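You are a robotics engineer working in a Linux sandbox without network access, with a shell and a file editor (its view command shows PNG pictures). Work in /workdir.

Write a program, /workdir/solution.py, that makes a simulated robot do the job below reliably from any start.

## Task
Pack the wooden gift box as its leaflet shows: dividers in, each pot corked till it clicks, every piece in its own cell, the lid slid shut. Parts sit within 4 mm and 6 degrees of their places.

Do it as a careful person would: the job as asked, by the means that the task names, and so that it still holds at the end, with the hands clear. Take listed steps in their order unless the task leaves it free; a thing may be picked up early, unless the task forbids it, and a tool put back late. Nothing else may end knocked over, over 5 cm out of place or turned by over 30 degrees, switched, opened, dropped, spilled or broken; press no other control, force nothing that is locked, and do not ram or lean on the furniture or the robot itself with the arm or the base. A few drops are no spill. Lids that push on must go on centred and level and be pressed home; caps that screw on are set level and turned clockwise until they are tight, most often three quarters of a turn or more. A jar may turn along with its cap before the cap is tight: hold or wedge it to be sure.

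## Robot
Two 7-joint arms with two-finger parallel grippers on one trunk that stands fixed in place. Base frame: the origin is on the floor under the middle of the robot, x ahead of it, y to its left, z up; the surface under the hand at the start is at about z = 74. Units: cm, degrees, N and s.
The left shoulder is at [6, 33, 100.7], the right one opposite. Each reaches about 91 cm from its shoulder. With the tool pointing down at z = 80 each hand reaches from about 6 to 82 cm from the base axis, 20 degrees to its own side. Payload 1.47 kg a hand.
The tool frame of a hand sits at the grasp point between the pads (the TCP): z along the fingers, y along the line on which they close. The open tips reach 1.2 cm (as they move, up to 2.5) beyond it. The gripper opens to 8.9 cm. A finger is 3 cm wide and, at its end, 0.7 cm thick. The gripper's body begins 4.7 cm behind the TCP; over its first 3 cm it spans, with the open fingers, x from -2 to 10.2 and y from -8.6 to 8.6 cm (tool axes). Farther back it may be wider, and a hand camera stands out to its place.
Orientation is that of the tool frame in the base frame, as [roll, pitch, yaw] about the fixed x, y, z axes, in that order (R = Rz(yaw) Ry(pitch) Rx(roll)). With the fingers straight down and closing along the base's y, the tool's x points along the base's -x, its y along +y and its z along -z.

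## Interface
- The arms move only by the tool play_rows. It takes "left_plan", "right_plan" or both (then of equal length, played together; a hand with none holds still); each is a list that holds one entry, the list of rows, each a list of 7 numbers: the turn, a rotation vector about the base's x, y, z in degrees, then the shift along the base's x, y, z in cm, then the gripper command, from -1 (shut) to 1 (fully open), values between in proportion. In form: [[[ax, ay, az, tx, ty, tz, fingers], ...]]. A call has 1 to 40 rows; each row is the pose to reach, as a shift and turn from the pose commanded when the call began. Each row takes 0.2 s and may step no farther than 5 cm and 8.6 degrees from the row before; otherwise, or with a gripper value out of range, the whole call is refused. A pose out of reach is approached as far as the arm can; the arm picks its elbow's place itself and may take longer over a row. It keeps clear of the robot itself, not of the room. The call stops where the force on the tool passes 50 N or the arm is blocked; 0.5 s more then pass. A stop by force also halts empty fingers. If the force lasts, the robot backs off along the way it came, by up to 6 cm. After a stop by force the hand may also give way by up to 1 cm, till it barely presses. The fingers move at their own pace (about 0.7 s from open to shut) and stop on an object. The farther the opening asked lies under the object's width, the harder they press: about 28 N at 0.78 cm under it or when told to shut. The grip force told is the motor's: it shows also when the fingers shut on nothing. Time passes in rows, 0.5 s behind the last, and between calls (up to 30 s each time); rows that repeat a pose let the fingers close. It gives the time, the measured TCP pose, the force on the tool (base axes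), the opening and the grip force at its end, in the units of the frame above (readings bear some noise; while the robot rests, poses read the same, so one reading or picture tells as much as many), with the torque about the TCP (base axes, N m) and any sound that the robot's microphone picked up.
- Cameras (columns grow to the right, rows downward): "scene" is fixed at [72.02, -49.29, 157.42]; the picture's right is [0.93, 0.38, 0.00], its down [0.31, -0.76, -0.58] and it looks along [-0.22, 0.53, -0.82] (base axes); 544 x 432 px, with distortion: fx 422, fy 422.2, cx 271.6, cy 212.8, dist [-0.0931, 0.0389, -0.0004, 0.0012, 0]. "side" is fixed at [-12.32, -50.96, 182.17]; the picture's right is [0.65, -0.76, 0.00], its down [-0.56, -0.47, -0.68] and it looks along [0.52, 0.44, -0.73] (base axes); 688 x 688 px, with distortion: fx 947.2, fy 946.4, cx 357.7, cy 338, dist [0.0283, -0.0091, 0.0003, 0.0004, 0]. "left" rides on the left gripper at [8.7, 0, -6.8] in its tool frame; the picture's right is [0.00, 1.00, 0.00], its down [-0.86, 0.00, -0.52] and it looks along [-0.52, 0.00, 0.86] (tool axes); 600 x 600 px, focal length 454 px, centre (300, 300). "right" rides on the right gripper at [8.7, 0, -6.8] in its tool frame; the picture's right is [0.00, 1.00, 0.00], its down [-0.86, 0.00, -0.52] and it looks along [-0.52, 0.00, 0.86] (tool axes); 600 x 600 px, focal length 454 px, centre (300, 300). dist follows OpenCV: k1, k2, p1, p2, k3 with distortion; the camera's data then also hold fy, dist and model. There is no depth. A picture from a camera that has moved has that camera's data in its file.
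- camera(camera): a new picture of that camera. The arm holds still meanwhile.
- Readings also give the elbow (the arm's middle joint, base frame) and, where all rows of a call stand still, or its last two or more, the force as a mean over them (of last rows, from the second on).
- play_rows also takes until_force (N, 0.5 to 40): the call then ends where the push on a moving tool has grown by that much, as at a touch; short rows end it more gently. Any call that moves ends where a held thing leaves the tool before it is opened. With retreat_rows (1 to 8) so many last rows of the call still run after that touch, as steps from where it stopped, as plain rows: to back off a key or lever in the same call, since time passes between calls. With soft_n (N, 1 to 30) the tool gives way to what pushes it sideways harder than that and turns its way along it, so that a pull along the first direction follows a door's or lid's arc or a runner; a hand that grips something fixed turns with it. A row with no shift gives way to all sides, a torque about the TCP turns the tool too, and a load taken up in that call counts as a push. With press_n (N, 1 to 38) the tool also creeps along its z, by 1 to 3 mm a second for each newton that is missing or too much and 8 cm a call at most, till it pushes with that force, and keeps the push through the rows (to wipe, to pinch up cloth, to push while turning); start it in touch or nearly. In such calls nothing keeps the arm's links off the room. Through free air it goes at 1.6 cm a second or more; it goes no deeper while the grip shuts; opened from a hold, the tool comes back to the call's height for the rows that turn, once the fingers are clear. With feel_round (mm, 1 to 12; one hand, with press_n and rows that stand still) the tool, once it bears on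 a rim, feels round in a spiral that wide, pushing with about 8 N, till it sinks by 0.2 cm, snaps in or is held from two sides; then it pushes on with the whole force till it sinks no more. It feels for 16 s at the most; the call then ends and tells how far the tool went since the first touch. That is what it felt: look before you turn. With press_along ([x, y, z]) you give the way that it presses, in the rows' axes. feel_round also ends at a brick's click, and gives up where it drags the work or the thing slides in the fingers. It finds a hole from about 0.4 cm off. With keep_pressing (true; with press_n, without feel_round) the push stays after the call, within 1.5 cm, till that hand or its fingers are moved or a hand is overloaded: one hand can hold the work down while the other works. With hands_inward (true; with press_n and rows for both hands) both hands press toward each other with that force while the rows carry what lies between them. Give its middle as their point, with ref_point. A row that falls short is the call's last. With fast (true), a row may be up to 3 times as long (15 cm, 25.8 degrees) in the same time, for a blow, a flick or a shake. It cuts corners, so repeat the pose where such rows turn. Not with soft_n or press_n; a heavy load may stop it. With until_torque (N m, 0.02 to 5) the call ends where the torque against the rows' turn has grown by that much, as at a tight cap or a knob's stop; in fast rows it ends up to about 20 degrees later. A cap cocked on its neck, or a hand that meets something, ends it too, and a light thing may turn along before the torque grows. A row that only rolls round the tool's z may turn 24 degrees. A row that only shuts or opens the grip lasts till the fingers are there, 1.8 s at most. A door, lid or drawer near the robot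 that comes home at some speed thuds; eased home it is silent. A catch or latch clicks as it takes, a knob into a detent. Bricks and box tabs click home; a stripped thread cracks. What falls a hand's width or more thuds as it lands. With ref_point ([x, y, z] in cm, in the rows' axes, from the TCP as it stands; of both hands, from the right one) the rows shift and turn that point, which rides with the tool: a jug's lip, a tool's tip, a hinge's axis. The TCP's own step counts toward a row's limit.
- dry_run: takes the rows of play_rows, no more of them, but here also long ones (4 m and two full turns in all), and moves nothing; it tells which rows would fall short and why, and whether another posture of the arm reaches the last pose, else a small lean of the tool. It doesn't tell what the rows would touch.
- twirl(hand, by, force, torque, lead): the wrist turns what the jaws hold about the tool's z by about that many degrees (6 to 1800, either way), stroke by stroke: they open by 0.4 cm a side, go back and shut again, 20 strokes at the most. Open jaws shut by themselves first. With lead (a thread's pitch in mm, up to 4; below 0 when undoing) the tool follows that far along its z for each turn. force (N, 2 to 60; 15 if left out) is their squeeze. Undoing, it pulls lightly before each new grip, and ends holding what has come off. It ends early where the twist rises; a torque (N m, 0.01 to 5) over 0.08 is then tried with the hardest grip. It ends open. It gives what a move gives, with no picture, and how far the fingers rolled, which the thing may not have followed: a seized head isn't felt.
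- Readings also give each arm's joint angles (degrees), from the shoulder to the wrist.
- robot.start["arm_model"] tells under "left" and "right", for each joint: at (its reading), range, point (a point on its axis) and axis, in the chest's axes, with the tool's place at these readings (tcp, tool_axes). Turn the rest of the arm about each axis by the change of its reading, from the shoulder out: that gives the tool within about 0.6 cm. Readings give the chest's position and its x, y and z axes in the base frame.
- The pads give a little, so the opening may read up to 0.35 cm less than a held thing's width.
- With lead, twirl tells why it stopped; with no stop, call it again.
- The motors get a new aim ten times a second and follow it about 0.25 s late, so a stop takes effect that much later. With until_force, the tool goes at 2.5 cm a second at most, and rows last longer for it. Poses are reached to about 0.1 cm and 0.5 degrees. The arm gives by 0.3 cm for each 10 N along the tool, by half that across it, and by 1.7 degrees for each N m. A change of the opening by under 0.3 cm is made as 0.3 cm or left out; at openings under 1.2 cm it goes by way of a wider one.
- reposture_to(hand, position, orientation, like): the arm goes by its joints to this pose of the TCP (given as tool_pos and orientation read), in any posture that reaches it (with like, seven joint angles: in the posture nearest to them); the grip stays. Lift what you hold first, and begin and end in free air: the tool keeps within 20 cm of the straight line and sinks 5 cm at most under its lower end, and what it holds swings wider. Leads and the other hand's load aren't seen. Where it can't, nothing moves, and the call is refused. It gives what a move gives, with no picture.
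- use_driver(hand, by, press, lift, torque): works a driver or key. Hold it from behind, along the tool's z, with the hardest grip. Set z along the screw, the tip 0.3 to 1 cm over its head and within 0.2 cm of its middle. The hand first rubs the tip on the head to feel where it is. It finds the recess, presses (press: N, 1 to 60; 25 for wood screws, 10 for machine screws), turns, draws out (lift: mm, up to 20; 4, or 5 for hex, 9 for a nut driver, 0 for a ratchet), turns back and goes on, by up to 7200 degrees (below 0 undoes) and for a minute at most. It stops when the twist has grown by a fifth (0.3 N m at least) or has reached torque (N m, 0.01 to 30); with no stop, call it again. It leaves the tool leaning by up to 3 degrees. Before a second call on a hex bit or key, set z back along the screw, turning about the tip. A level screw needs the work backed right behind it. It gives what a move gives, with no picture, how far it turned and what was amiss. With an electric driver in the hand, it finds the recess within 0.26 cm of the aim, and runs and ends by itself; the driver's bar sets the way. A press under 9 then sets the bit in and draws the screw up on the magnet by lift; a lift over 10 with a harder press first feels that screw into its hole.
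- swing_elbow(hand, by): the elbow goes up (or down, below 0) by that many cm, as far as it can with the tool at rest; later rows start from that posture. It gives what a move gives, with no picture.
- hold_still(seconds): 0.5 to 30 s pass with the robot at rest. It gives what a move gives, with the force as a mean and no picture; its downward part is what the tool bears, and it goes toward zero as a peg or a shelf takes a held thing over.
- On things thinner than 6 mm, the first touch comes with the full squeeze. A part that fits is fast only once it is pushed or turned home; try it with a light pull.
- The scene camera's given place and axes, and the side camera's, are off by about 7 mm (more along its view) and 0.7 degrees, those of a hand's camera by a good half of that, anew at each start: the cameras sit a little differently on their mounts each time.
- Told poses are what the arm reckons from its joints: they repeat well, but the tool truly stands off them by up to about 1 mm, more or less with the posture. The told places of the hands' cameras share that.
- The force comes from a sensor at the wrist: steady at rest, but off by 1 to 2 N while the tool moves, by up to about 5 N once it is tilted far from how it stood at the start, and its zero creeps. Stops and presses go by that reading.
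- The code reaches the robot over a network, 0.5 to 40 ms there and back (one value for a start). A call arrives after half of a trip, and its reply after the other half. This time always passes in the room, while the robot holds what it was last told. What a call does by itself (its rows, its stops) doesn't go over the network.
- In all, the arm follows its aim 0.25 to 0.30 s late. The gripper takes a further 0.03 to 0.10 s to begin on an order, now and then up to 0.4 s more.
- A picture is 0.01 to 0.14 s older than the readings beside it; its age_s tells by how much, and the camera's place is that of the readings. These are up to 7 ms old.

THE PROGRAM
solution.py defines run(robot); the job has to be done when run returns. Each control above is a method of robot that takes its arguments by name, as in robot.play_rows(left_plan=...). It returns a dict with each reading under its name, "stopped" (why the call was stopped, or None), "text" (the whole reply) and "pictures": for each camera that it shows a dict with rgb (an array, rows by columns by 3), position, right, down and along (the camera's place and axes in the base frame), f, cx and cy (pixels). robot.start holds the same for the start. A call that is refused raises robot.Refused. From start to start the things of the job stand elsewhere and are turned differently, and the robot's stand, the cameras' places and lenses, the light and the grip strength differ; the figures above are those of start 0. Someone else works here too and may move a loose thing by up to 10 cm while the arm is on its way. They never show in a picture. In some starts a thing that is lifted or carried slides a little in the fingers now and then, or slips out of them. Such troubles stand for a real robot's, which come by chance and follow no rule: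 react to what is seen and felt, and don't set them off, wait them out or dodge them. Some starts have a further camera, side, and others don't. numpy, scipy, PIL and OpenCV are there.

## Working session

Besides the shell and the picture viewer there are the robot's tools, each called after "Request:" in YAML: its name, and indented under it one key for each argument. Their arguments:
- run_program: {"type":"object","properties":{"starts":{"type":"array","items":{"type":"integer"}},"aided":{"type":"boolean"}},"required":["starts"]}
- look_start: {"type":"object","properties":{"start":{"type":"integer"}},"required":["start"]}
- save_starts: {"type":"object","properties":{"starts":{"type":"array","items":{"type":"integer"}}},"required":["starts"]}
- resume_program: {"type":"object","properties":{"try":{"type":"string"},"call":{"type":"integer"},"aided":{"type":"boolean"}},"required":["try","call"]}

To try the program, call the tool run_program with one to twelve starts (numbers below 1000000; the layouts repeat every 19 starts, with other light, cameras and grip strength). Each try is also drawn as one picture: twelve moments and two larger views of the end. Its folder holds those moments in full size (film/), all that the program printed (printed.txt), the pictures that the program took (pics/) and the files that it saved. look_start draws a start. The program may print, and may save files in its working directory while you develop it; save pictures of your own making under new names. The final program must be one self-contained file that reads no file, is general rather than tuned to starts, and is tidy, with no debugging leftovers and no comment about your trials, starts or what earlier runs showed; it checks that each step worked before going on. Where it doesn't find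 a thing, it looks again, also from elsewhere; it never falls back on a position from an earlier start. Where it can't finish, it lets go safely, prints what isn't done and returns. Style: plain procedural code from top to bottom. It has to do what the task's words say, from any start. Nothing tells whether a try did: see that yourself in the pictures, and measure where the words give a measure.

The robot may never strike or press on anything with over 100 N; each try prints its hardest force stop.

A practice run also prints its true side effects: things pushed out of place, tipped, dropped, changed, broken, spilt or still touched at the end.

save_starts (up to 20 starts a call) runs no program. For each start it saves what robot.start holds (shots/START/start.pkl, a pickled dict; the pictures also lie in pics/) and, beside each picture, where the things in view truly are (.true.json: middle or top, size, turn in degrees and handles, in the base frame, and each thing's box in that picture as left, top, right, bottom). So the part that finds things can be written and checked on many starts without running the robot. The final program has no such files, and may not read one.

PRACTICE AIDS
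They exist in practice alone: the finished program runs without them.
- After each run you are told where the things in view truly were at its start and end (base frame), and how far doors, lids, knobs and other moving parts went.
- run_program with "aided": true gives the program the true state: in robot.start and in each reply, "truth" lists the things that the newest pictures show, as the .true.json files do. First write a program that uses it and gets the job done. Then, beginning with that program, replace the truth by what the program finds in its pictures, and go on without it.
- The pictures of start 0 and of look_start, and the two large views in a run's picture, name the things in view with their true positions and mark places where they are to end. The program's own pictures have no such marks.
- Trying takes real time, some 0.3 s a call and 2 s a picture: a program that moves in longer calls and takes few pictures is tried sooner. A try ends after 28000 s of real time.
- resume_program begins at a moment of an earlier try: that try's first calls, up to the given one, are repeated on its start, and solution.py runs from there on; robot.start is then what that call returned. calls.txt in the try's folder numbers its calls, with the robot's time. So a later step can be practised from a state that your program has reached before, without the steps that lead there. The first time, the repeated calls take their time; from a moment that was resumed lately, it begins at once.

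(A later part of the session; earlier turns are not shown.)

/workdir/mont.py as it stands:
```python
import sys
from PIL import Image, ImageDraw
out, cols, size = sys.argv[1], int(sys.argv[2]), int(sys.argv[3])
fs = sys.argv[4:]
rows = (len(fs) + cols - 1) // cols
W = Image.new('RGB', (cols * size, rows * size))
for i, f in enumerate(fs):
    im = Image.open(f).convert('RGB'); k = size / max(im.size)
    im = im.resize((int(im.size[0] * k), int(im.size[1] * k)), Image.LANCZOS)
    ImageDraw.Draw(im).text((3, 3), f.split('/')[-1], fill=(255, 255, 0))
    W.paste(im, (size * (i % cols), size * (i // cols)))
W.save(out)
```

Request:
run_program:
  starts: [400,401,402,403,404,405,406,407,408,409]

```text
start 400: the program ran to its end; ended at 735 s after 398 calls; force stops 0; side effects: none; picture: runs/038_start400/film.png
truly, at the start (base frame, cm): gift box middle [61.1, 7.9, 77.7], turned 29.0 degrees; long divider middle [56.5, 29.1, 76.1], turned 0.0 degrees; short divider middle [56.5, 25.5, 76.1], turned 0.0 degrees; short divider middle [56.5, 21.9, 76.1], turned 0.0 degrees; red pot middle [40.6, 5.8, 76.2], turned -132.0 degrees; green pot middle [42.5, 26.6, 76.2], turned 169.0 degrees; purple pot middle [43.5, 16.2, 76.2], turned -122.0 degrees; yellow pot middle [45.0, -2.9, 76.2], turned -174.0 degrees; brass burner middle [50.1, -29.3, 76.8], turned -87.0 degrees; match holder middle [41.5, -11.8, 76.8], turned -5.0 degrees; sliding lid middle [56.5, -15.3, 75.0], turned -90.0 degrees; cork middle [68.3, -5.6, 75.0], turned 169.0 degrees; cork middle [33.7, 2.3, 75.0], turned 146.0 degrees; cork middle [44.7, -20.5, 75.0], turned 86.0 degrees; cork middle [34.3, -19.3, 75.0], turned -36.0 degrees; sandal packet middle [43.5,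 40.5, 75.1], turned -87.0 degrees
truly, at the end (base frame, cm): gift box middle [60.1, 8.1, 77.7], turned 65.0 degrees; long divider middle [60.1, 8.0, 76.3], turned 65.0 degrees; short divider middle [59.0, 5.7, 76.3], turned -25.0 degrees; short divider middle [61.2, 10.5, 76.3], turned -25.0 degrees; red pot middle [55.5, 4.4, 76.8], turned -129.0 degrees; green pot middle [59.9, 14.0, 76.8], turned -137.0 degrees; purple pot middle [64.8, 11.7, 76.8], turned -57.0 degrees; yellow pot middle [60.4, 2.2, 76.8], turned -78.0 degrees; brass burner middle [62.6, 6.9, 77.4], turned -42.0 degrees; match holder middle [57.8, 9.1, 77.4], turned 100.0 degrees; sliding lid middle [60.2, 8.3, 81.6], turned 65.0 degrees; cork middle [64.8, 11.7, 79.4], turned -6.0 degrees; cork middle [55.5, 4.4, 79.4], turned 58.0 degrees; cork middle [60.4, 2.2, 79.4], turned -178.0 degrees; cork middle [59.9, 14.0, 79.4], turned -51.0 degrees; mould half middle [37.3, -40.0, 76.3], turned -90.0 degrees
truly, parts that move: mailer right front ear turns from 90 (shut) to 0 (open) degrees: -0 at the start, -0 to -0 on the way, -0 at the end
The box is packed and shut.

start 401: the program ran to its end; ended at 786 s after 359 calls; force stops 0; side effects: none; picture: runs/038_start401/film.png
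truly, at the start (base frame, cm): gift box middle [62.4, 15.6, 77.7], turned 101.0 degrees; long divider middle [56.5, 34.1, 76.1], turned 0.0 degrees; short divider middle [56.5, 30.5, 76.1], turned 0.0 degrees; short divider middle [56.5, 26.9, 76.1], turned 0.0 degrees; red pot middle [37.6, -15.0, 76.2], turned -11.0 degrees; green pot middle [39.7, 2.6, 76.2], turned 88.0 degrees; purple pot middle [39.6, 32.9, 76.2], turned -41.0 degrees; yellow pot middle [39.3, 11.5, 76.2], turned 13.0 degrees; brass burner middle [45.0, -8.2, 76.8], turned -61.0 degrees; match holder middle [48.4, 7.9, 76.8], turned -59.0 degrees; sliding lid middle [59.5, -13.4, 75.0], turned -104.0 degrees; cork middle [45.9, -21.2, 75.0], turned -180.0 degrees; cork middle [45.2, 23.4, 75.0], turned 119.0 degrees; cork middle [51.5, 0.5, 75.0], turned -107.0 degrees; cork middle [37.4, -25.7, 75.0], turned 30.0 degrees; sandal packet middle [43.5, 45.5, 75.1], turned -87.0 degrees
truly, at the end (base frame, cm): 
Looking again: the second short divider slipped out of the fingers.
Looking again: the fingers cannot get at the second short divider.
Looking again: the fingers cannot get at the second short divider.
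Looking again: the fingers cannot get at the second short divider.
Looking again: the fingers cannot get at the second short divider.
Not done: second short divider, red pot, green pot, burner, match holder, yellow pot, purple pot, lid.

start 402: the program ran to its end; ended at 783 s after 429 calls; force stops 0; side effects: none; picture: runs/038_start402/film.png
truly, at the start (base frame, cm): gift box middle [70.1, 2.8, 77.7], turned -90.0 degrees; long divider middle [66.5, 24.1, 76.1], turned 0.0 degrees; short divider middle [66.5, 20.5, 76.1], turned 0.0 degrees; short divider middle [66.5, 16.9, 76.1], turned 0.0 degrees; red pot middle [45.9, 7.3, 76.2], turned -47.0 degrees; green pot middle [48.1, 24.2, 76.2], turned -93.0 degrees; purple pot middle [53.6, 13.2, 76.2], turned 1.0 degrees; yellow pot middle [52.9, -22.7, 76.2], turned 176.0 degrees; brass burner middle [45.6, 15.8, 76.8], turned -33.0 degrees; match holder middle [45.2, -27.2, 76.8], turned -111.0 degrees; sliding lid middle [72.7, -25.0, 75.0], turned 82.0 degrees; cork middle [58.1, -5.6, 75.0], turned -116.0 degrees; cork middle [56.7, -28.6, 75.0], turned -167.0 degrees; cork middle [69.8, -10.9, 75.0], turned -4.0 degrees; cork middle [58.2, 7.5, 75.0], turned 145.0 degrees; sandal packet middle [53.5, 35.5, 75.1], turned -87.0 degrees
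truly, at the end (base frame, cm): gift box middle [62.1, 2.2, 77.7], turned -101.0 degrees; long divider middle [62.2, 2.1, 76.3], turned -101.0 degrees; short divider middle [62.7, 4.8, 76.3], turned -12.0 degrees; short divider middle [61.6, -0.4, 76.3], turned -11.0 degrees; red pot middle [65.8, 6.8, 76.8], turned 31.0 degrees; green pot middle [63.5, -3.5, 76.8], turned -11.0 degrees; purple pot middle [58.5, -2.4, 76.8], turned 21.0 degrees; yellow pot middle [60.7, 7.9, 76.8], turned -137.0 degrees; brass burner middle [59.6, 2.6, 77.4], turned 45.0 degrees; match holder middle [64.8, 1.7, 77.4], turned -53.0 degrees; sliding lid middle [62.1, 1.9, 81.6], turned -102.0 degrees; cork middle [63.5, -3.5, 79.4], turned -4.0 degrees; cork middle [60.7, 7.9, 79.4], turned -110.0 degrees; cork middle [58.5, -2.4, 79.4], turned 47.0 degrees; cork middle [65.8, 6.8, 79.4], turned 43.0 degrees; mould half middle [47.3, -45.0, 76.3], turned -90.0 degrees
truly, parts that move: mailer right front ear turns from 90 (shut) to 0 (open) degrees: -0 at the start, -0 to -0 on the way, -0 at the end
The box is packed and shut.

start 403: the program ran to its end; ended at 774 s after 412 calls; force stops 0; side effects: none; picture: runs/038_start403/film.png
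truly, at the start (base frame, cm): gift box middle [63.5, -7.5, 77.7], turned 90.0 degrees; long divider middle [61.5, 14.1, 76.1], turned 0.0 degrees; short divider middle [61.5, 10.5, 76.1], turned 0.0 degrees; short divider middle [61.5, 6.9, 76.1], turned 0.0 degrees; red pot middle [44.4, -11.8, 76.2], turned -19.0 degrees; green pot middle [45.0, 15.8, 76.2], turned 137.0 degrees; purple pot middle [40.3, 5.8, 76.2], turned -17.0 degrees; yellow pot middle [41.0, -22.7, 76.2], turned 175.0 degrees; brass burner middle [51.0, -20.9, 76.8], turned 97.0 degrees; match holder middle [52.6, -30.1, 76.8], turned -51.0 degrees; sliding lid middle [69.3, -29.0, 75.0], turned -87.0 degrees; cork middle [56.1, -45.0, 75.0], turned -64.0 degrees; cork middle [39.9, -31.1, 75.0], turned 60.0 degrees; cork middle [51.5, -37.6, 75.0], turned -171.0 degrees; cork middle [54.0, -13.0, 75.0], turned -101.0 degrees; sandal packet middle [48.5, 25.5, 75.1], turned -87.0 degrees
truly, at the end (base frame, cm): gift box middle [58.2, -6.3, 77.7], turned 90.0 degrees; long divider middle [58.2, -6.3, 76.3], turned 90.0 degrees; short divider middle [58.2, -8.9, 76.3], turned -180.0 degrees; short divider middle [58.1, -3.6, 76.3], turned -180.0 degrees; red pot middle [55.4, -11.5, 76.8], turned 34.0 degrees; green pot middle [55.4, -0.9, 76.8], turned 150.0 degrees; purple pot middle [60.8, -1.0, 76.8], turned 16.0 degrees; yellow pot middle [60.8, -11.5, 76.8], turned -125.0 degrees; brass burner middle [60.9, -6.2, 77.4], turned 157.0 degrees; match holder middle [55.6, -6.2, 77.4], turned 19.0 degrees; sliding lid middle [58.1, -6.1, 81.6], turned 90.0 degrees; cork middle [60.8, -1.0, 79.4], turned -11.0 degrees; cork middle [55.4, -11.5, 79.4], turned 133.0 degrees; cork middle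 [60.8, -11.5, 79.4], turned -91.0 degrees; cork middle [55.4, -0.9, 79.4], turned -50.0 degrees; mould half middle [42.3, -55.0, 76.3], turned -90.0 degrees
truly, parts that move: mailer front wall turns from 90 (shut) to 0 (open) degrees: 0 at the start, 0 to 0 on the way, 0 at the end
The box is packed and shut.

start 404: the program ran to its end; ended at 868 s after 460 calls; force stops 0; side effects: none; picture: runs/038_start404/film.png
truly, at the start (base frame, cm): gift box middle [69.8, -9.9, 77.7], turned -61.0 degrees; long divider middle [66.5, 14.1, 76.1], turned 0.0 degrees; short divider middle [66.5, 10.5, 76.1], turned 0.0 degrees; short divider middle [66.5, 6.9, 76.1], turned 0.0 degrees; red pot middle [52.6, 11.4, 76.2], turned 140.0 degrees; green pot middle [44.3, 14.8, 76.2], turned 57.0 degrees; purple pot middle [49.7, 3.3, 76.2], turned 52.0 degrees; yellow pot middle [54.7, -6.5, 76.2], turned -60.0 degrees; brass burner middle [49.2, -23.4, 76.8], turned -117.0 degrees; match holder middle [52.3, -14.8, 76.8], turned -44.0 degrees; sliding lid middle [62.8, -30.7, 75.0], turned 92.0 degrees; cork middle [48.9, -44.9, 75.0], turned 18.0 degrees; cork middle [45.9, -11.0, 75.0], turned 111.0 degrees; cork middle [42.9, -1.3, 75.0], turned 147.0 degrees; cork middle [49.1, -31.7, 75.0], turned -166.0 degrees; sandal packet middle [53.5, 25.5, 75.1], turned -87.0 degrees
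truly, at the end (base frame, cm): gift box middle [58.1, -4.0, 77.7], turned -62.0 degrees; long divider middle [58.1, -4.0, 76.3], turned -62.0 degrees; short divider middle [56.8, -1.6, 76.3], turned 28.0 degrees; short divider middle [59.3, -6.3, 76.3], turned 28.0 degrees; red pot middle [57.9, 1.9, 76.8], turned -162.0 degrees; green pot middle [63.0, -7.5, 76.8], turned 21.0 degrees; purple pot middle [58.2, -9.9, 76.8], turned 110.0 degrees; yellow pot middle [53.3, -0.6, 76.8], turned -23.0 degrees; brass burner middle [55.8, -5.2, 77.4], turned -28.0 degrees; match holder middle [60.4, -2.7, 77.4], turned -49.0 degrees; sliding lid middle [58.1, -4.2, 81.6], turned -62.0 degrees; cork middle [58.2, -9.9, 79.4], turned 136.0 degrees; cork middle [63.0, -7.5, 79.4], turned 146.0 degrees; cork middle [57.9, 1.9, 79.4], turned -66.0 degrees; cork middle [53.3, -0.6, 79.4], turned 2.0 degrees; mould half middle [47.3, -55.0, 76.3], turned -90.0 degrees
truly, parts that move: mailer front wall turns from 90 (shut) to 0 (open) degrees: 0 at the start, 0 to 0 on the way, 0 at the end
The box is packed and shut.

start 405: the program ran to its end; ended at 721 s after 394 calls; force stops 0; side effects: none; picture: runs/038_start405/film.png
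truly, at the start (base frame, cm): gift box middle [54.2, 0.3, 77.7], turned -104.0 degrees; long divider middle [51.5, 19.1, 76.1], turned 0.0 degrees; short divider middle [51.5, 15.5, 76.1], turned 0.0 degrees; short divider middle [51.5, 11.9, 76.1], turned 0.0 degrees; red pot middle [41.9, 8.1, 76.2], turned -92.0 degrees; green pot middle [30.4, 33.5, 76.2], turned -177.0 degrees; purple pot middle [40.5, -6.4, 76.2], turned 170.0 degrees; yellow pot middle [33.4, -4.2, 76.2], turned -65.0 degrees; brass burner middle [41.0, -19.3, 76.8], turned 30.0 degrees; match holder middle [31.1, 8.5, 76.8], turned 27.0 degrees; sliding lid middle [53.1, -29.3, 75.0], turned 180.0 degrees; cork middle [38.9, -28.1, 75.0], turned 88.0 degrees; cork middle [32.5, -28.4, 75.0], turned -61.0 degrees; cork middle [33.8, -22.4, 75.0], turned -129.0 degrees; cork middle [56.3, -19.1, 75.0], turned -39.0 degrees; pin tamper middle [52.5, -46.0, 77.5], turned 0.0 degrees
truly, at the end (base frame, cm): gift box middle [54.4, -1.6, 77.7], turned -105.0 degrees; long divider middle [54.4, -1.6, 76.3], turned -105.0 degrees; short divider middle [55.0, 0.9, 76.3], turned -15.0 degrees; short divider middle [53.7, -4.1, 76.3], turned -15.0 degrees; red pot middle [58.3, 2.8, 76.8], turned -75.0 degrees; green pot middle [55.6, -7.4, 76.8], turned 179.0 degrees; purple pot middle [50.5, -6.0, 76.8], turned -171.0 degrees; yellow pot middle [53.1, 4.2, 76.8], turned -47.0 degrees; brass burner middle [51.9, -1.0, 77.4], turned 65.0 degrees; match holder middle [57.0, -2.3, 77.4], turned 22.0 degrees; sliding lid middle [54.3, -1.8, 81.6], turned -105.0 degrees; cork middle [50.5, -6.0, 79.4], turned 47.0 degrees; cork middle [53.1, 4.2, 79.4], turned 47.0 degrees; cork middle [55.6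, -7.4, 79.4], turned 168.0 degrees; cork middle [58.3, 2.8, 79.4], turned 29.0 degrees; mould half middle [32.3, -50.0, 76.3], turned -90.0 degrees
truly, parts that move: mailer right front ear turns from 90 (shut) to 0 (open) degrees: -0 at the start, -0 to -0 on the way, -0 at the end
The box is packed and shut.

start 406: the program ran to its end; ended at 778 s after 427 calls; force stops 0; side effects: none; picture: runs/038_start406/film.png
truly, at the start (base frame, cm): gift box middle [63.1, -9.3, 77.7], turned -53.0 degrees; long divider middle [61.5, 19.1, 76.1], turned 0.0 degrees; short divider middle [61.5, 15.5, 76.1], turned 0.0 degrees; short divider middle [61.5, 11.9, 76.1], turned 0.0 degrees; red pot middle [47.7, -0.9, 76.2], turned -59.0 degrees; green pot middle [41.9, 11.1, 76.2], turned -77.0 degrees; purple pot middle [36.9, -11.9, 76.2], turned 1.0 degrees; yellow pot middle [46.4, -10.6, 76.2], turned 37.0 degrees; brass burner middle [41.0, -35.8, 76.8], turned 82.0 degrees; match holder middle [49.4, -34.3, 76.8], turned -7.0 degrees; sliding lid middle [65.0, -32.3, 75.0], turned 52.0 degrees; cork middle [49.0, 14.9, 75.0], turned -175.0 degrees; cork middle [56.8, 6.2, 75.0], turned 47.0 degrees; cork middle [44.7, -18.6, 75.0], turned -113.0 degrees; cork middle [39.0, -24.2, 75.0], turned 6.0 degrees; sandal packet middle [48.5, 30.5, 75.1], turned -87.0 degrees
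truly, at the end (base frame, cm): gift box middle [58.1, -5.6, 77.7], turned -89.0 degrees; long divider middle [58.1, -5.6, 76.3], turned 91.0 degrees; short divider middle [58.0, -2.9, 76.3], turned 1.0 degrees; short divider middle [58.1, -8.3, 76.3], turned 1.0 degrees; red pot middle [60.6, -0.3, 76.8], turned -61.0 degrees; green pot middle [60.9, -10.8, 76.8], turned -66.0 degrees; purple pot middle [55.6, -10.9, 76.8], turned 33.0 degrees; yellow pot middle [55.3, -0.4, 76.8], turned 69.0 degrees; brass burner middle [55.6, -5.7, 77.4], turned 163.0 degrees; match holder middle [60.8, -5.5, 77.4], turned 75.0 degrees; sliding lid middle [58.0, -5.8, 81.6], turned -89.0 degrees; cork middle [60.9, -10.8, 79.4], turned 37.0 degrees; cork middle [60.6, -0.3, 79.4], turned -43.0 degrees; cork middle [55.3, -0.4, 79.4], turned 38.0 degrees; cork middle [55.6, -10.9, 79.4], turned -80.0 degrees; mould half middle [42.3, -50.0, 76.3], turned -90.0 degrees
truly, parts that move: mailer right front ear turns from 90 (shut) to 0 (open) degrees: -0 at the start, -0 to -0 on the way, -0 at the end
Looking again: the cork 4 is not where it was.
The box is packed and shut.

start 407: the program ran to its end; ended at 693 s after 392 calls; force stops 0; side effects: none; picture: runs/038_start407/film.png
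truly, at the start (base frame, cm): gift box middle [64.2, 11.8, 77.7], turned -92.0 degrees; long divider middle [61.5, 34.1, 76.1], turned 0.0 degrees; short divider middle [61.5, 30.5, 76.1], turned 0.0 degrees; short divider middle [61.5, 26.9, 76.1], turned 0.0 degrees; red pot middle [40.0, 14.3, 76.2], turned -64.0 degrees; green pot middle [49.1, 33.4, 76.2], turned 17.0 degrees; purple pot middle [44.8, 24.7, 76.2], turned 127.0 degrees; yellow pot middle [53.2, 5.9, 76.2], turned 115.0 degrees; brass burner middle [45.2, -0.3, 76.8], turned 148.0 degrees; match holder middle [52.2, 26.4, 76.8], turned -20.0 degrees; sliding lid middle [62.3, -7.8, 75.0], turned 22.0 degrees; cork middle [39.0, -0.5, 75.0], turned 100.0 degrees; cork middle [41.6, -15.5, 75.0], turned -2.0 degrees; cork middle [47.0, -11.4, 75.0], turned 88.0 degrees; cork middle [39.7, -10.0, 75.0], turned -43.0 degrees; sandal packet middle [48.5, 45.5, 75.1], turned -87.0 degrees
truly, at the end (base frame, cm): gift box middle [60.3, 12.1, 77.7], turned -92.0 degrees; long divider middle [60.3, 12.1, 76.3], turned -92.0 degrees; short divider middle [60.5, 14.7, 76.3], turned -2.0 degrees; short divider middle [60.3, 9.4, 76.3], turned -2.0 degrees; red pot middle [63.3, 17.3, 76.8], turned 24.0 degrees; green pot middle [62.9, 6.7, 76.8], turned 83.0 degrees; purple pot middle [57.5, 7.0, 76.8], turned -144.0 degrees; yellow pot middle [57.9, 17.4, 76.8], turned 122.0 degrees; brass burner middle [57.7, 12.2, 77.4], turned 86.0 degrees; match holder middle [63.0, 12.0, 77.4], turned -12.0 degrees; sliding lid middle [60.3, 11.9, 81.6], turned -92.0 degrees; cork middle [63.3, 17.3, 79.4], turned -83.0 degrees; cork middle [57.5, 7.0, 79.4], turned 127.0 degrees; cork middle [57.9, 17.4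, 79.4], turned -155.0 degrees; cork middle [62.9, 6.7, 79.4], turned -7.0 degrees; filling plate middle [42.0, -57.0, 74.5], turned -90.0 degrees
truly, parts that move: mailer right front ear turns from 90 (shut) to 0 (open) degrees: -0 at the start, -0 to -0 on the way, -0 at the end
The box is packed and shut.

start 408: the program ran to its end; ended at 715 s after 382 calls; force stops 0; side effects: none; picture: runs/038_start408/film.png
truly, at the start (base frame, cm): gift box middle [53.6, -7.5, 77.7], turned 86.0 degrees; long divider middle [56.5, 14.1, 76.1], turned 0.0 degrees; short divider middle [56.5, 10.5, 76.1], turned 0.0 degrees; short divider middle [56.5, 6.9, 76.1], turned 0.0 degrees; red pot middle [47.2, 18.8, 76.2], turned -34.0 degrees; green pot middle [44.9, 6.9, 76.2], turned -136.0 degrees; purple pot middle [35.7, 20.8, 76.2], turned 91.0 degrees; yellow pot middle [35.4, -16.3, 76.2], turned -122.0 degrees; brass burner middle [37.0, 1.5, 76.8], turned -42.0 degrees; match holder middle [67.5, -18.1, 76.8], turned -146.0 degrees; sliding lid middle [62.3, -35.4, 75.0], turned -102.0 degrees; cork middle [38.4, -6.0, 75.0], turned -79.0 degrees; cork middle [48.0, -33.8, 75.0], turned -83.0 degrees; cork middle [48.8, -22.5, 75.0], turned -119.0 degrees; cork middle [36.0, -43.5, 75.0], turned 121.0 degrees; sandal packet middle [43.5, 25.5, 75.1], turned -87.0 degrees
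truly, at the end (base frame, cm): gift box middle [53.8, -7.7, 77.7], turned 85.0 degrees; long divider middle [53.8, -7.7, 76.3], turned 85.0 degrees; short divider middle [53.6, -10.4, 76.3], turned -5.0 degrees; short divider middle [54.1, -5.1, 76.3], turned -5.0 degrees; red pot middle [50.8, -12.8, 76.8], turned 53.0 degrees; green pot middle [51.6, -2.2, 76.8], turned -108.0 degrees; purple pot middle [56.9, -2.7, 76.8], turned 85.0 degrees; yellow pot middle [56.1, -13.2, 76.8], turned -78.0 degrees; brass burner middle [56.5, -7.9, 77.4], turned -16.0 degrees; match holder middle [51.3, -7.5, 77.4], turned -90.0 degrees; sliding lid middle [53.8, -7.5, 81.6], turned 85.0 degrees; cork middle [50.8, -12.8, 79.4], turned 38.0 degrees; cork middle [56.1, -13.2, 79.4], turned -8.0 degrees; cork middle [51.6, -2.2, 79.4], turned -51.0 degrees; cork middle [56.9, -2.7, 79.4], turned -156.0 degrees; mould half middle [37.3, -55.0, 76.3], turned -90.0 degrees
truly, parts that move: mailer front wall turns from 90 (shut) to 0 (open) degrees: 0 at the start, 0 to 0 on the way, 0 at the end
The box is packed and shut.

start 409: the program ran to its end; ended at 900 s after 458 calls; force stops 0; side effects: none; picture: runs/038_start409/film.png
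truly, at the start (base frame, cm): gift box middle [65.3, -9.5, 77.7], turned 8.0 degrees; long divider middle [61.5, 14.1, 76.1], turned 0.0 degrees; short divider middle [61.5, 10.5, 76.1], turned 0.0 degrees; short divider middle [61.5, 6.9, 76.1], turned 0.0 degrees; red pot middle [42.9, -10.7, 76.2], turned 178.0 degrees; green pot middle [42.7, 1.7, 76.2], turned -157.0 degrees; purple pot middle [50.8, 0.9, 76.2], turned 49.0 degrees; yellow pot middle [45.5, 11.2, 76.2], turned 12.0 degrees; brass burner middle [72.6, -29.4, 76.8], turned -3.0 degrees; match holder middle [47.0, -30.5, 76.8], turned -67.0 degrees; sliding lid middle [60.4, -33.1, 75.0], turned -85.0 degrees; cork middle [49.8, -22.2, 75.0], turned 175.0 degrees; cork middle [50.2, -16.3, 75.0], turned 84.0 degrees; cork middle [47.9, -37.5, 75.0], turned -152.0 degrees; cork middle [49.0, -9.4, 75.0], turned 155.0 degrees; pin tamper middle [62.5, -51.0, 77.5], turned 0.0 degrees
truly, at the end (base frame, cm): gift box middle [60.3, -6.0, 77.7], turned 80.0 degrees; long divider middle [60.3, -6.0, 76.3], turned 80.0 degrees; short divider middle [59.8, -8.6, 76.3], turned 170.0 degrees; short divider middle [60.7, -3.4, 76.3], turned 170.0 degrees; red pot middle [56.7, -10.7, 76.8], turned -161.0 degrees; green pot middle [58.4, -0.4, 76.8], turned -137.0 degrees; purple pot middle [63.9, -1.1, 76.8], turned 49.0 degrees; yellow pot middle [61.9, -11.7, 76.8], turned 32.0 degrees; brass burner middle [62.8, -6.5, 77.4], turned 16.0 degrees; match holder middle [57.7, -5.5, 77.4], turned -7.0 degrees; sliding lid middle [60.3, -5.8, 81.6], turned 80.0 degrees; cork middle [58.4, -0.4, 79.4], turned -133.0 degrees; cork middle [56.7, -10.7, 79.4], turned 106.0 degrees; cork middle [63.9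, -1.1, 79.4], turned -82.0 degrees; cork middle [61.9, -11.7, 79.4], turned 90.0 degrees; mould half middle [42.3, -55.0, 76.3], turned -90.0 degrees
truly, parts that move: mailer front wall turns from 90 (shut) to 0 (open) degrees: 0 at the start, 0 to 0 on the way, 0 at the end
The box is packed and shut.
```

```bash
cd /workdir && cmp solution.py tmp/final_b.py && echo same && ls runs | tail -12 && ls runs/038_start401 && cat runs/038_start401/printed.txt && ls runs/038_start401/pics | tail -20
```

```text
same
037_start390
037_start391
038_start400
038_start401
038_start402
038_start403
038_start404
038_start405
038_start406
038_start407
038_start408
038_start409
calls.txt
film
film.png
pics
printed.txt
solution.py
Looking again: the second short divider slipped out of the fingers.
Looking again: the fingers cannot get at the second short divider.
Looking again: the fingers cannot get at the second short divider.
Looking again: the fingers cannot get at the second short divider.
Looking again: the fingers cannot get at the second short divider.
Not done: second short divider, red pot, green pot, burner, match holder, yellow pot, purple pot, lid.
372_left.json
372_left.png
375_left.json
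375_left.png
380_right.json
380_right.png
383_right.json
383_right.png
386_right.json
386_right.png
389_right.json
389_right.png
393_right.json
393_right.png
396_right.json
396_right.png
399_right.json
399_right.png
402_right.json
402_right.png
```

View /workdir/runs/038_start401/film.png

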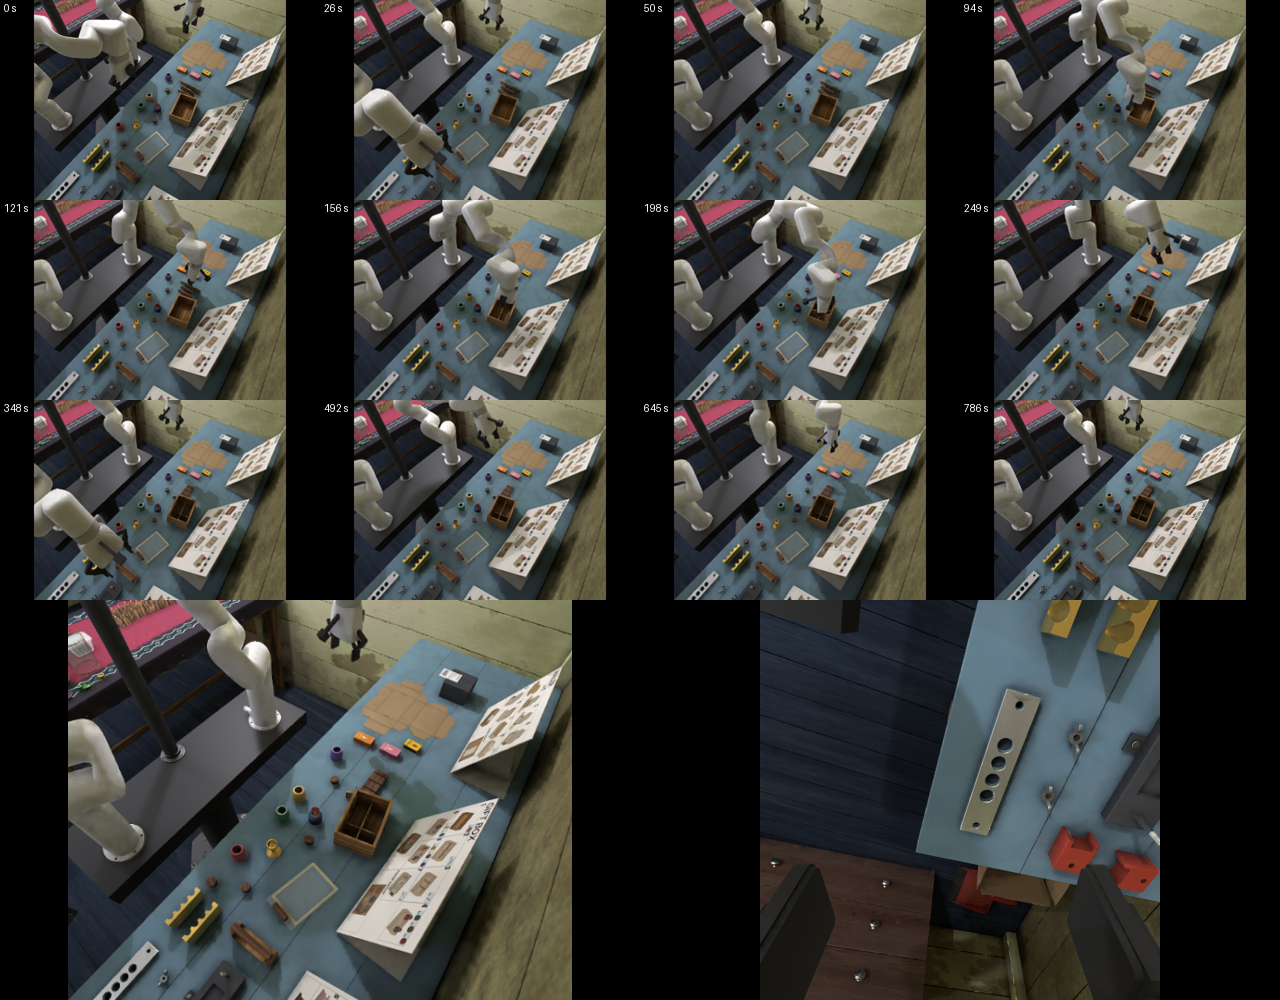

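```bash
cd /workdir && cat runs/038_start401/calls.txt | cut -c1-160 | sed -n 120,260p; ls runs/038_start401/pics | grep png | tr '\n' ' '
```

```text
120 202.6 s play_rows
121 203.5 s play_rows
122 204.9 s play_rows
123 205.8 s play_rows
124 211.2 s play_rows
125 212.0 s play_rows
126 213.3 s play_rows
127 214.2 s play_rows
128 215.3 s play_rows
129 216.3 s play_rows
130 218.9 s reposture_to
131 221.5 s play_rows
132 222.4 s play_rows
133 222.5 s camera
134 223.3 s play_rows
135 225.8 s reposture_to
136 228.3 s play_rows
137 228.4 s camera
138 230.9 s play_rows
139 233.7 s play_rows
140 236.0 s play_rows
141 237.0 s play_rows
142 238.3 s play_rows
143 240.1 s play_rows
144 241.5 s play_rows
145 242.6 s play_rows
146 244.7 s reposture_to
147 246.1 s play_rows
148 246.1 s camera
149 248.4 s reposture_to
150 249.1 s play_rows
151 249.2 s camera
152 251.1 s reposture_to
153 251.9 s play_rows
154 251.9 s camera
155 254.1 s reposture_to
156 255.6 s play_rows
157 255.7 s camera
158 260.3 s reposture_to
159 263.3 s reposture_to
160 264.0 s play_rows
161 264.1 s camera
162 266.1 s reposture_to
163 266.9 s play_rows
164 266.9 s camera
165 268.9 s reposture_to
166 269.7 s play_rows
167 269.7 s camera
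168 271.1 s reposture_to
169 271.9 s play_rows
170 271.9 s camera
171 281.9 s reposture_to
172 284.3 s reposture_to
173 285.9 s play_rows
174 285.9 s camera
175 288.2 s reposture_to
176 289.0 s play_rows
177 289.0 s camera
178 291.4 s reposture_to
179 292.1 s play_rows
180 292.2 s camera
181 294.7 s reposture_to
182 295.4 s play_rows
183 295.5 s camera
184 328.6 s reposture_to
185 329.4 s play_rows
186 329.4 s camera
187 331.5 s reposture_to
188 332.3 s play_rows
189 332.3 s camera
190 334.3 s reposture_to
191 335.0 s play_rows
192 335.1 s camera
193 336.5 s reposture_to
194 337.3 s play_rows
195 337.3 s camera
196 341.9 s reposture_to
197 344.9 s reposture_to
198 345.7 s play_rows
199 345.7 s camera
200 348.0 s reposture_to
201 348.7 s play_rows
202 348.8 s camera
203 350.7 s reposture_to
204 351.5 s play_rows
205 351.5 s camera
206 353.1 s reposture_to
207 353.9 s play_rows
208 353.9 s camera
209 364.5 s reposture_to
210 366.1 s reposture_to
211 366.8 s play_rows
212 366.9 s camera
213 369.2 s reposture_to
214 370.0 s play_rows
215 370.0 s camera
216 372.3 s reposture_to
217 373.1 s play_rows
218 373.1 s camera
219 375.7 s reposture_to
220 376.4 s play_rows
221 376.5 s camera
222 409.6 s reposture_to
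223 410.4 s play_rows
224 410.4 s camera
225 412.5 s reposture_to
226 413.3 s play_rows
227 413.3 s camera
228 415.3 s reposture_to
229 416.1 s play_rows
230 416.1 s camera
231 417.7 s reposture_to
232 418.4 s play_rows
233 418.5 s camera
234 423.1 s reposture_to
235 426.1 s reposture_to
236 426.9 s play_rows
237 426.9 s camera
238 429.0 s reposture_to
239 429.8 s play_rows
240 429.8 s camera
241 431.8 s reposture_to
242 432.5 s play_rows
243 432.6 s camera
244 434.1 s reposture_to
245 434.9 s play_rows
246 434.9 s camera
247 446.5 s reposture_to
248 448.2 s reposture_to
249 449.0 s play_rows
250 449.0 s camera
251 451.4 s reposture_to
252 452.1 s play_rows
253 452.2 s camera
254 454.5 s reposture_to
255 455.3 s play_rows
256 455.3 s camera
257 457.8 s reposture_to
258 458.6 s play_rows
259 458.6 s camera
260 491.8 s reposture_to
000_left.png 000_right.png 000_scene.png 000_side.png 005_left.png 008_left.png 012_left.png 015_left.png 020_right.png 024_right.png 027_right.png 031_right.png 035_right.png 038_right.png 042_right.png 045_right.png 050_left.png 054_left.png 057_left.png 061_left.png 067_left.png 078_left.png 081_left.png 086_left.png 091_left.png 100_left.png 106_left.png 122_left.png 126_left.png 136_left.png 141_left.png 160_left.png 164_left.png 176_left.png 180_left.png 183_left.png 186_left.png 191_right.png 194_right.png 197_right.png 200_right.png 205_left.png 208_left.png 211_left.png 214_left.png 218_left.png 221_left.png 224_left.png 227_left.png 231_right.png 235_right.png 238_right.png 241_right.png 246_left.png 249_left.png 252_left.png 255_left.png 259_left.png 262_left.png 265_left.png 268_left.png 272_right.png 275_right.png 279_right.png 282_right.png 286_left.png 289_left.png 293_left.png 296_left.png 300_left.png 303_left.png 306_left.png 309_left.png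 313_right.png 316_right.png 319_right.png 322_right.png 327_left.png 330_left.png 333_left.png 336_left.png 340_left.png 343_left.png 346_left.png 349_left.png 353_left.png 356_left.png 359_left.png 362_left.png 366_left.png 369_left.png 372_left.png 375_left.png 380_right.png 383_right.png 386_right.png 389_right.png 393_right.png 396_right.png 399_right.png 402_right.png # Notes (dev only)
```

```bash
cd /workdir; P=runs/038_start401/pics; python3 mont.py tmp/m.png 3 500 $P/160_left.png $P/164_left.png $P/176_left.png $P/180_left.png $P/218_left.png $P/221_left.png $P/224_left.png $P/227_left.png $P/205_left.png; cat runs/038_start401/calls.txt | sed -n 134,150p
```

```text
134 223.3 s play_rows
135 225.8 s reposture_to
136 228.3 s play_rows
137 228.4 s camera
138 230.9 s play_rows
139 233.7 s play_rows
140 236.0 s play_rows
141 237.0 s play_rows
142 238.3 s play_rows
143 240.1 s play_rows
144 241.5 s play_rows
145 242.6 s play_rows
146 244.7 s reposture_to
147 246.1 s play_rows
148 246.1 s camera
149 248.4 s reposture_to
150 249.1 s play_rows
```

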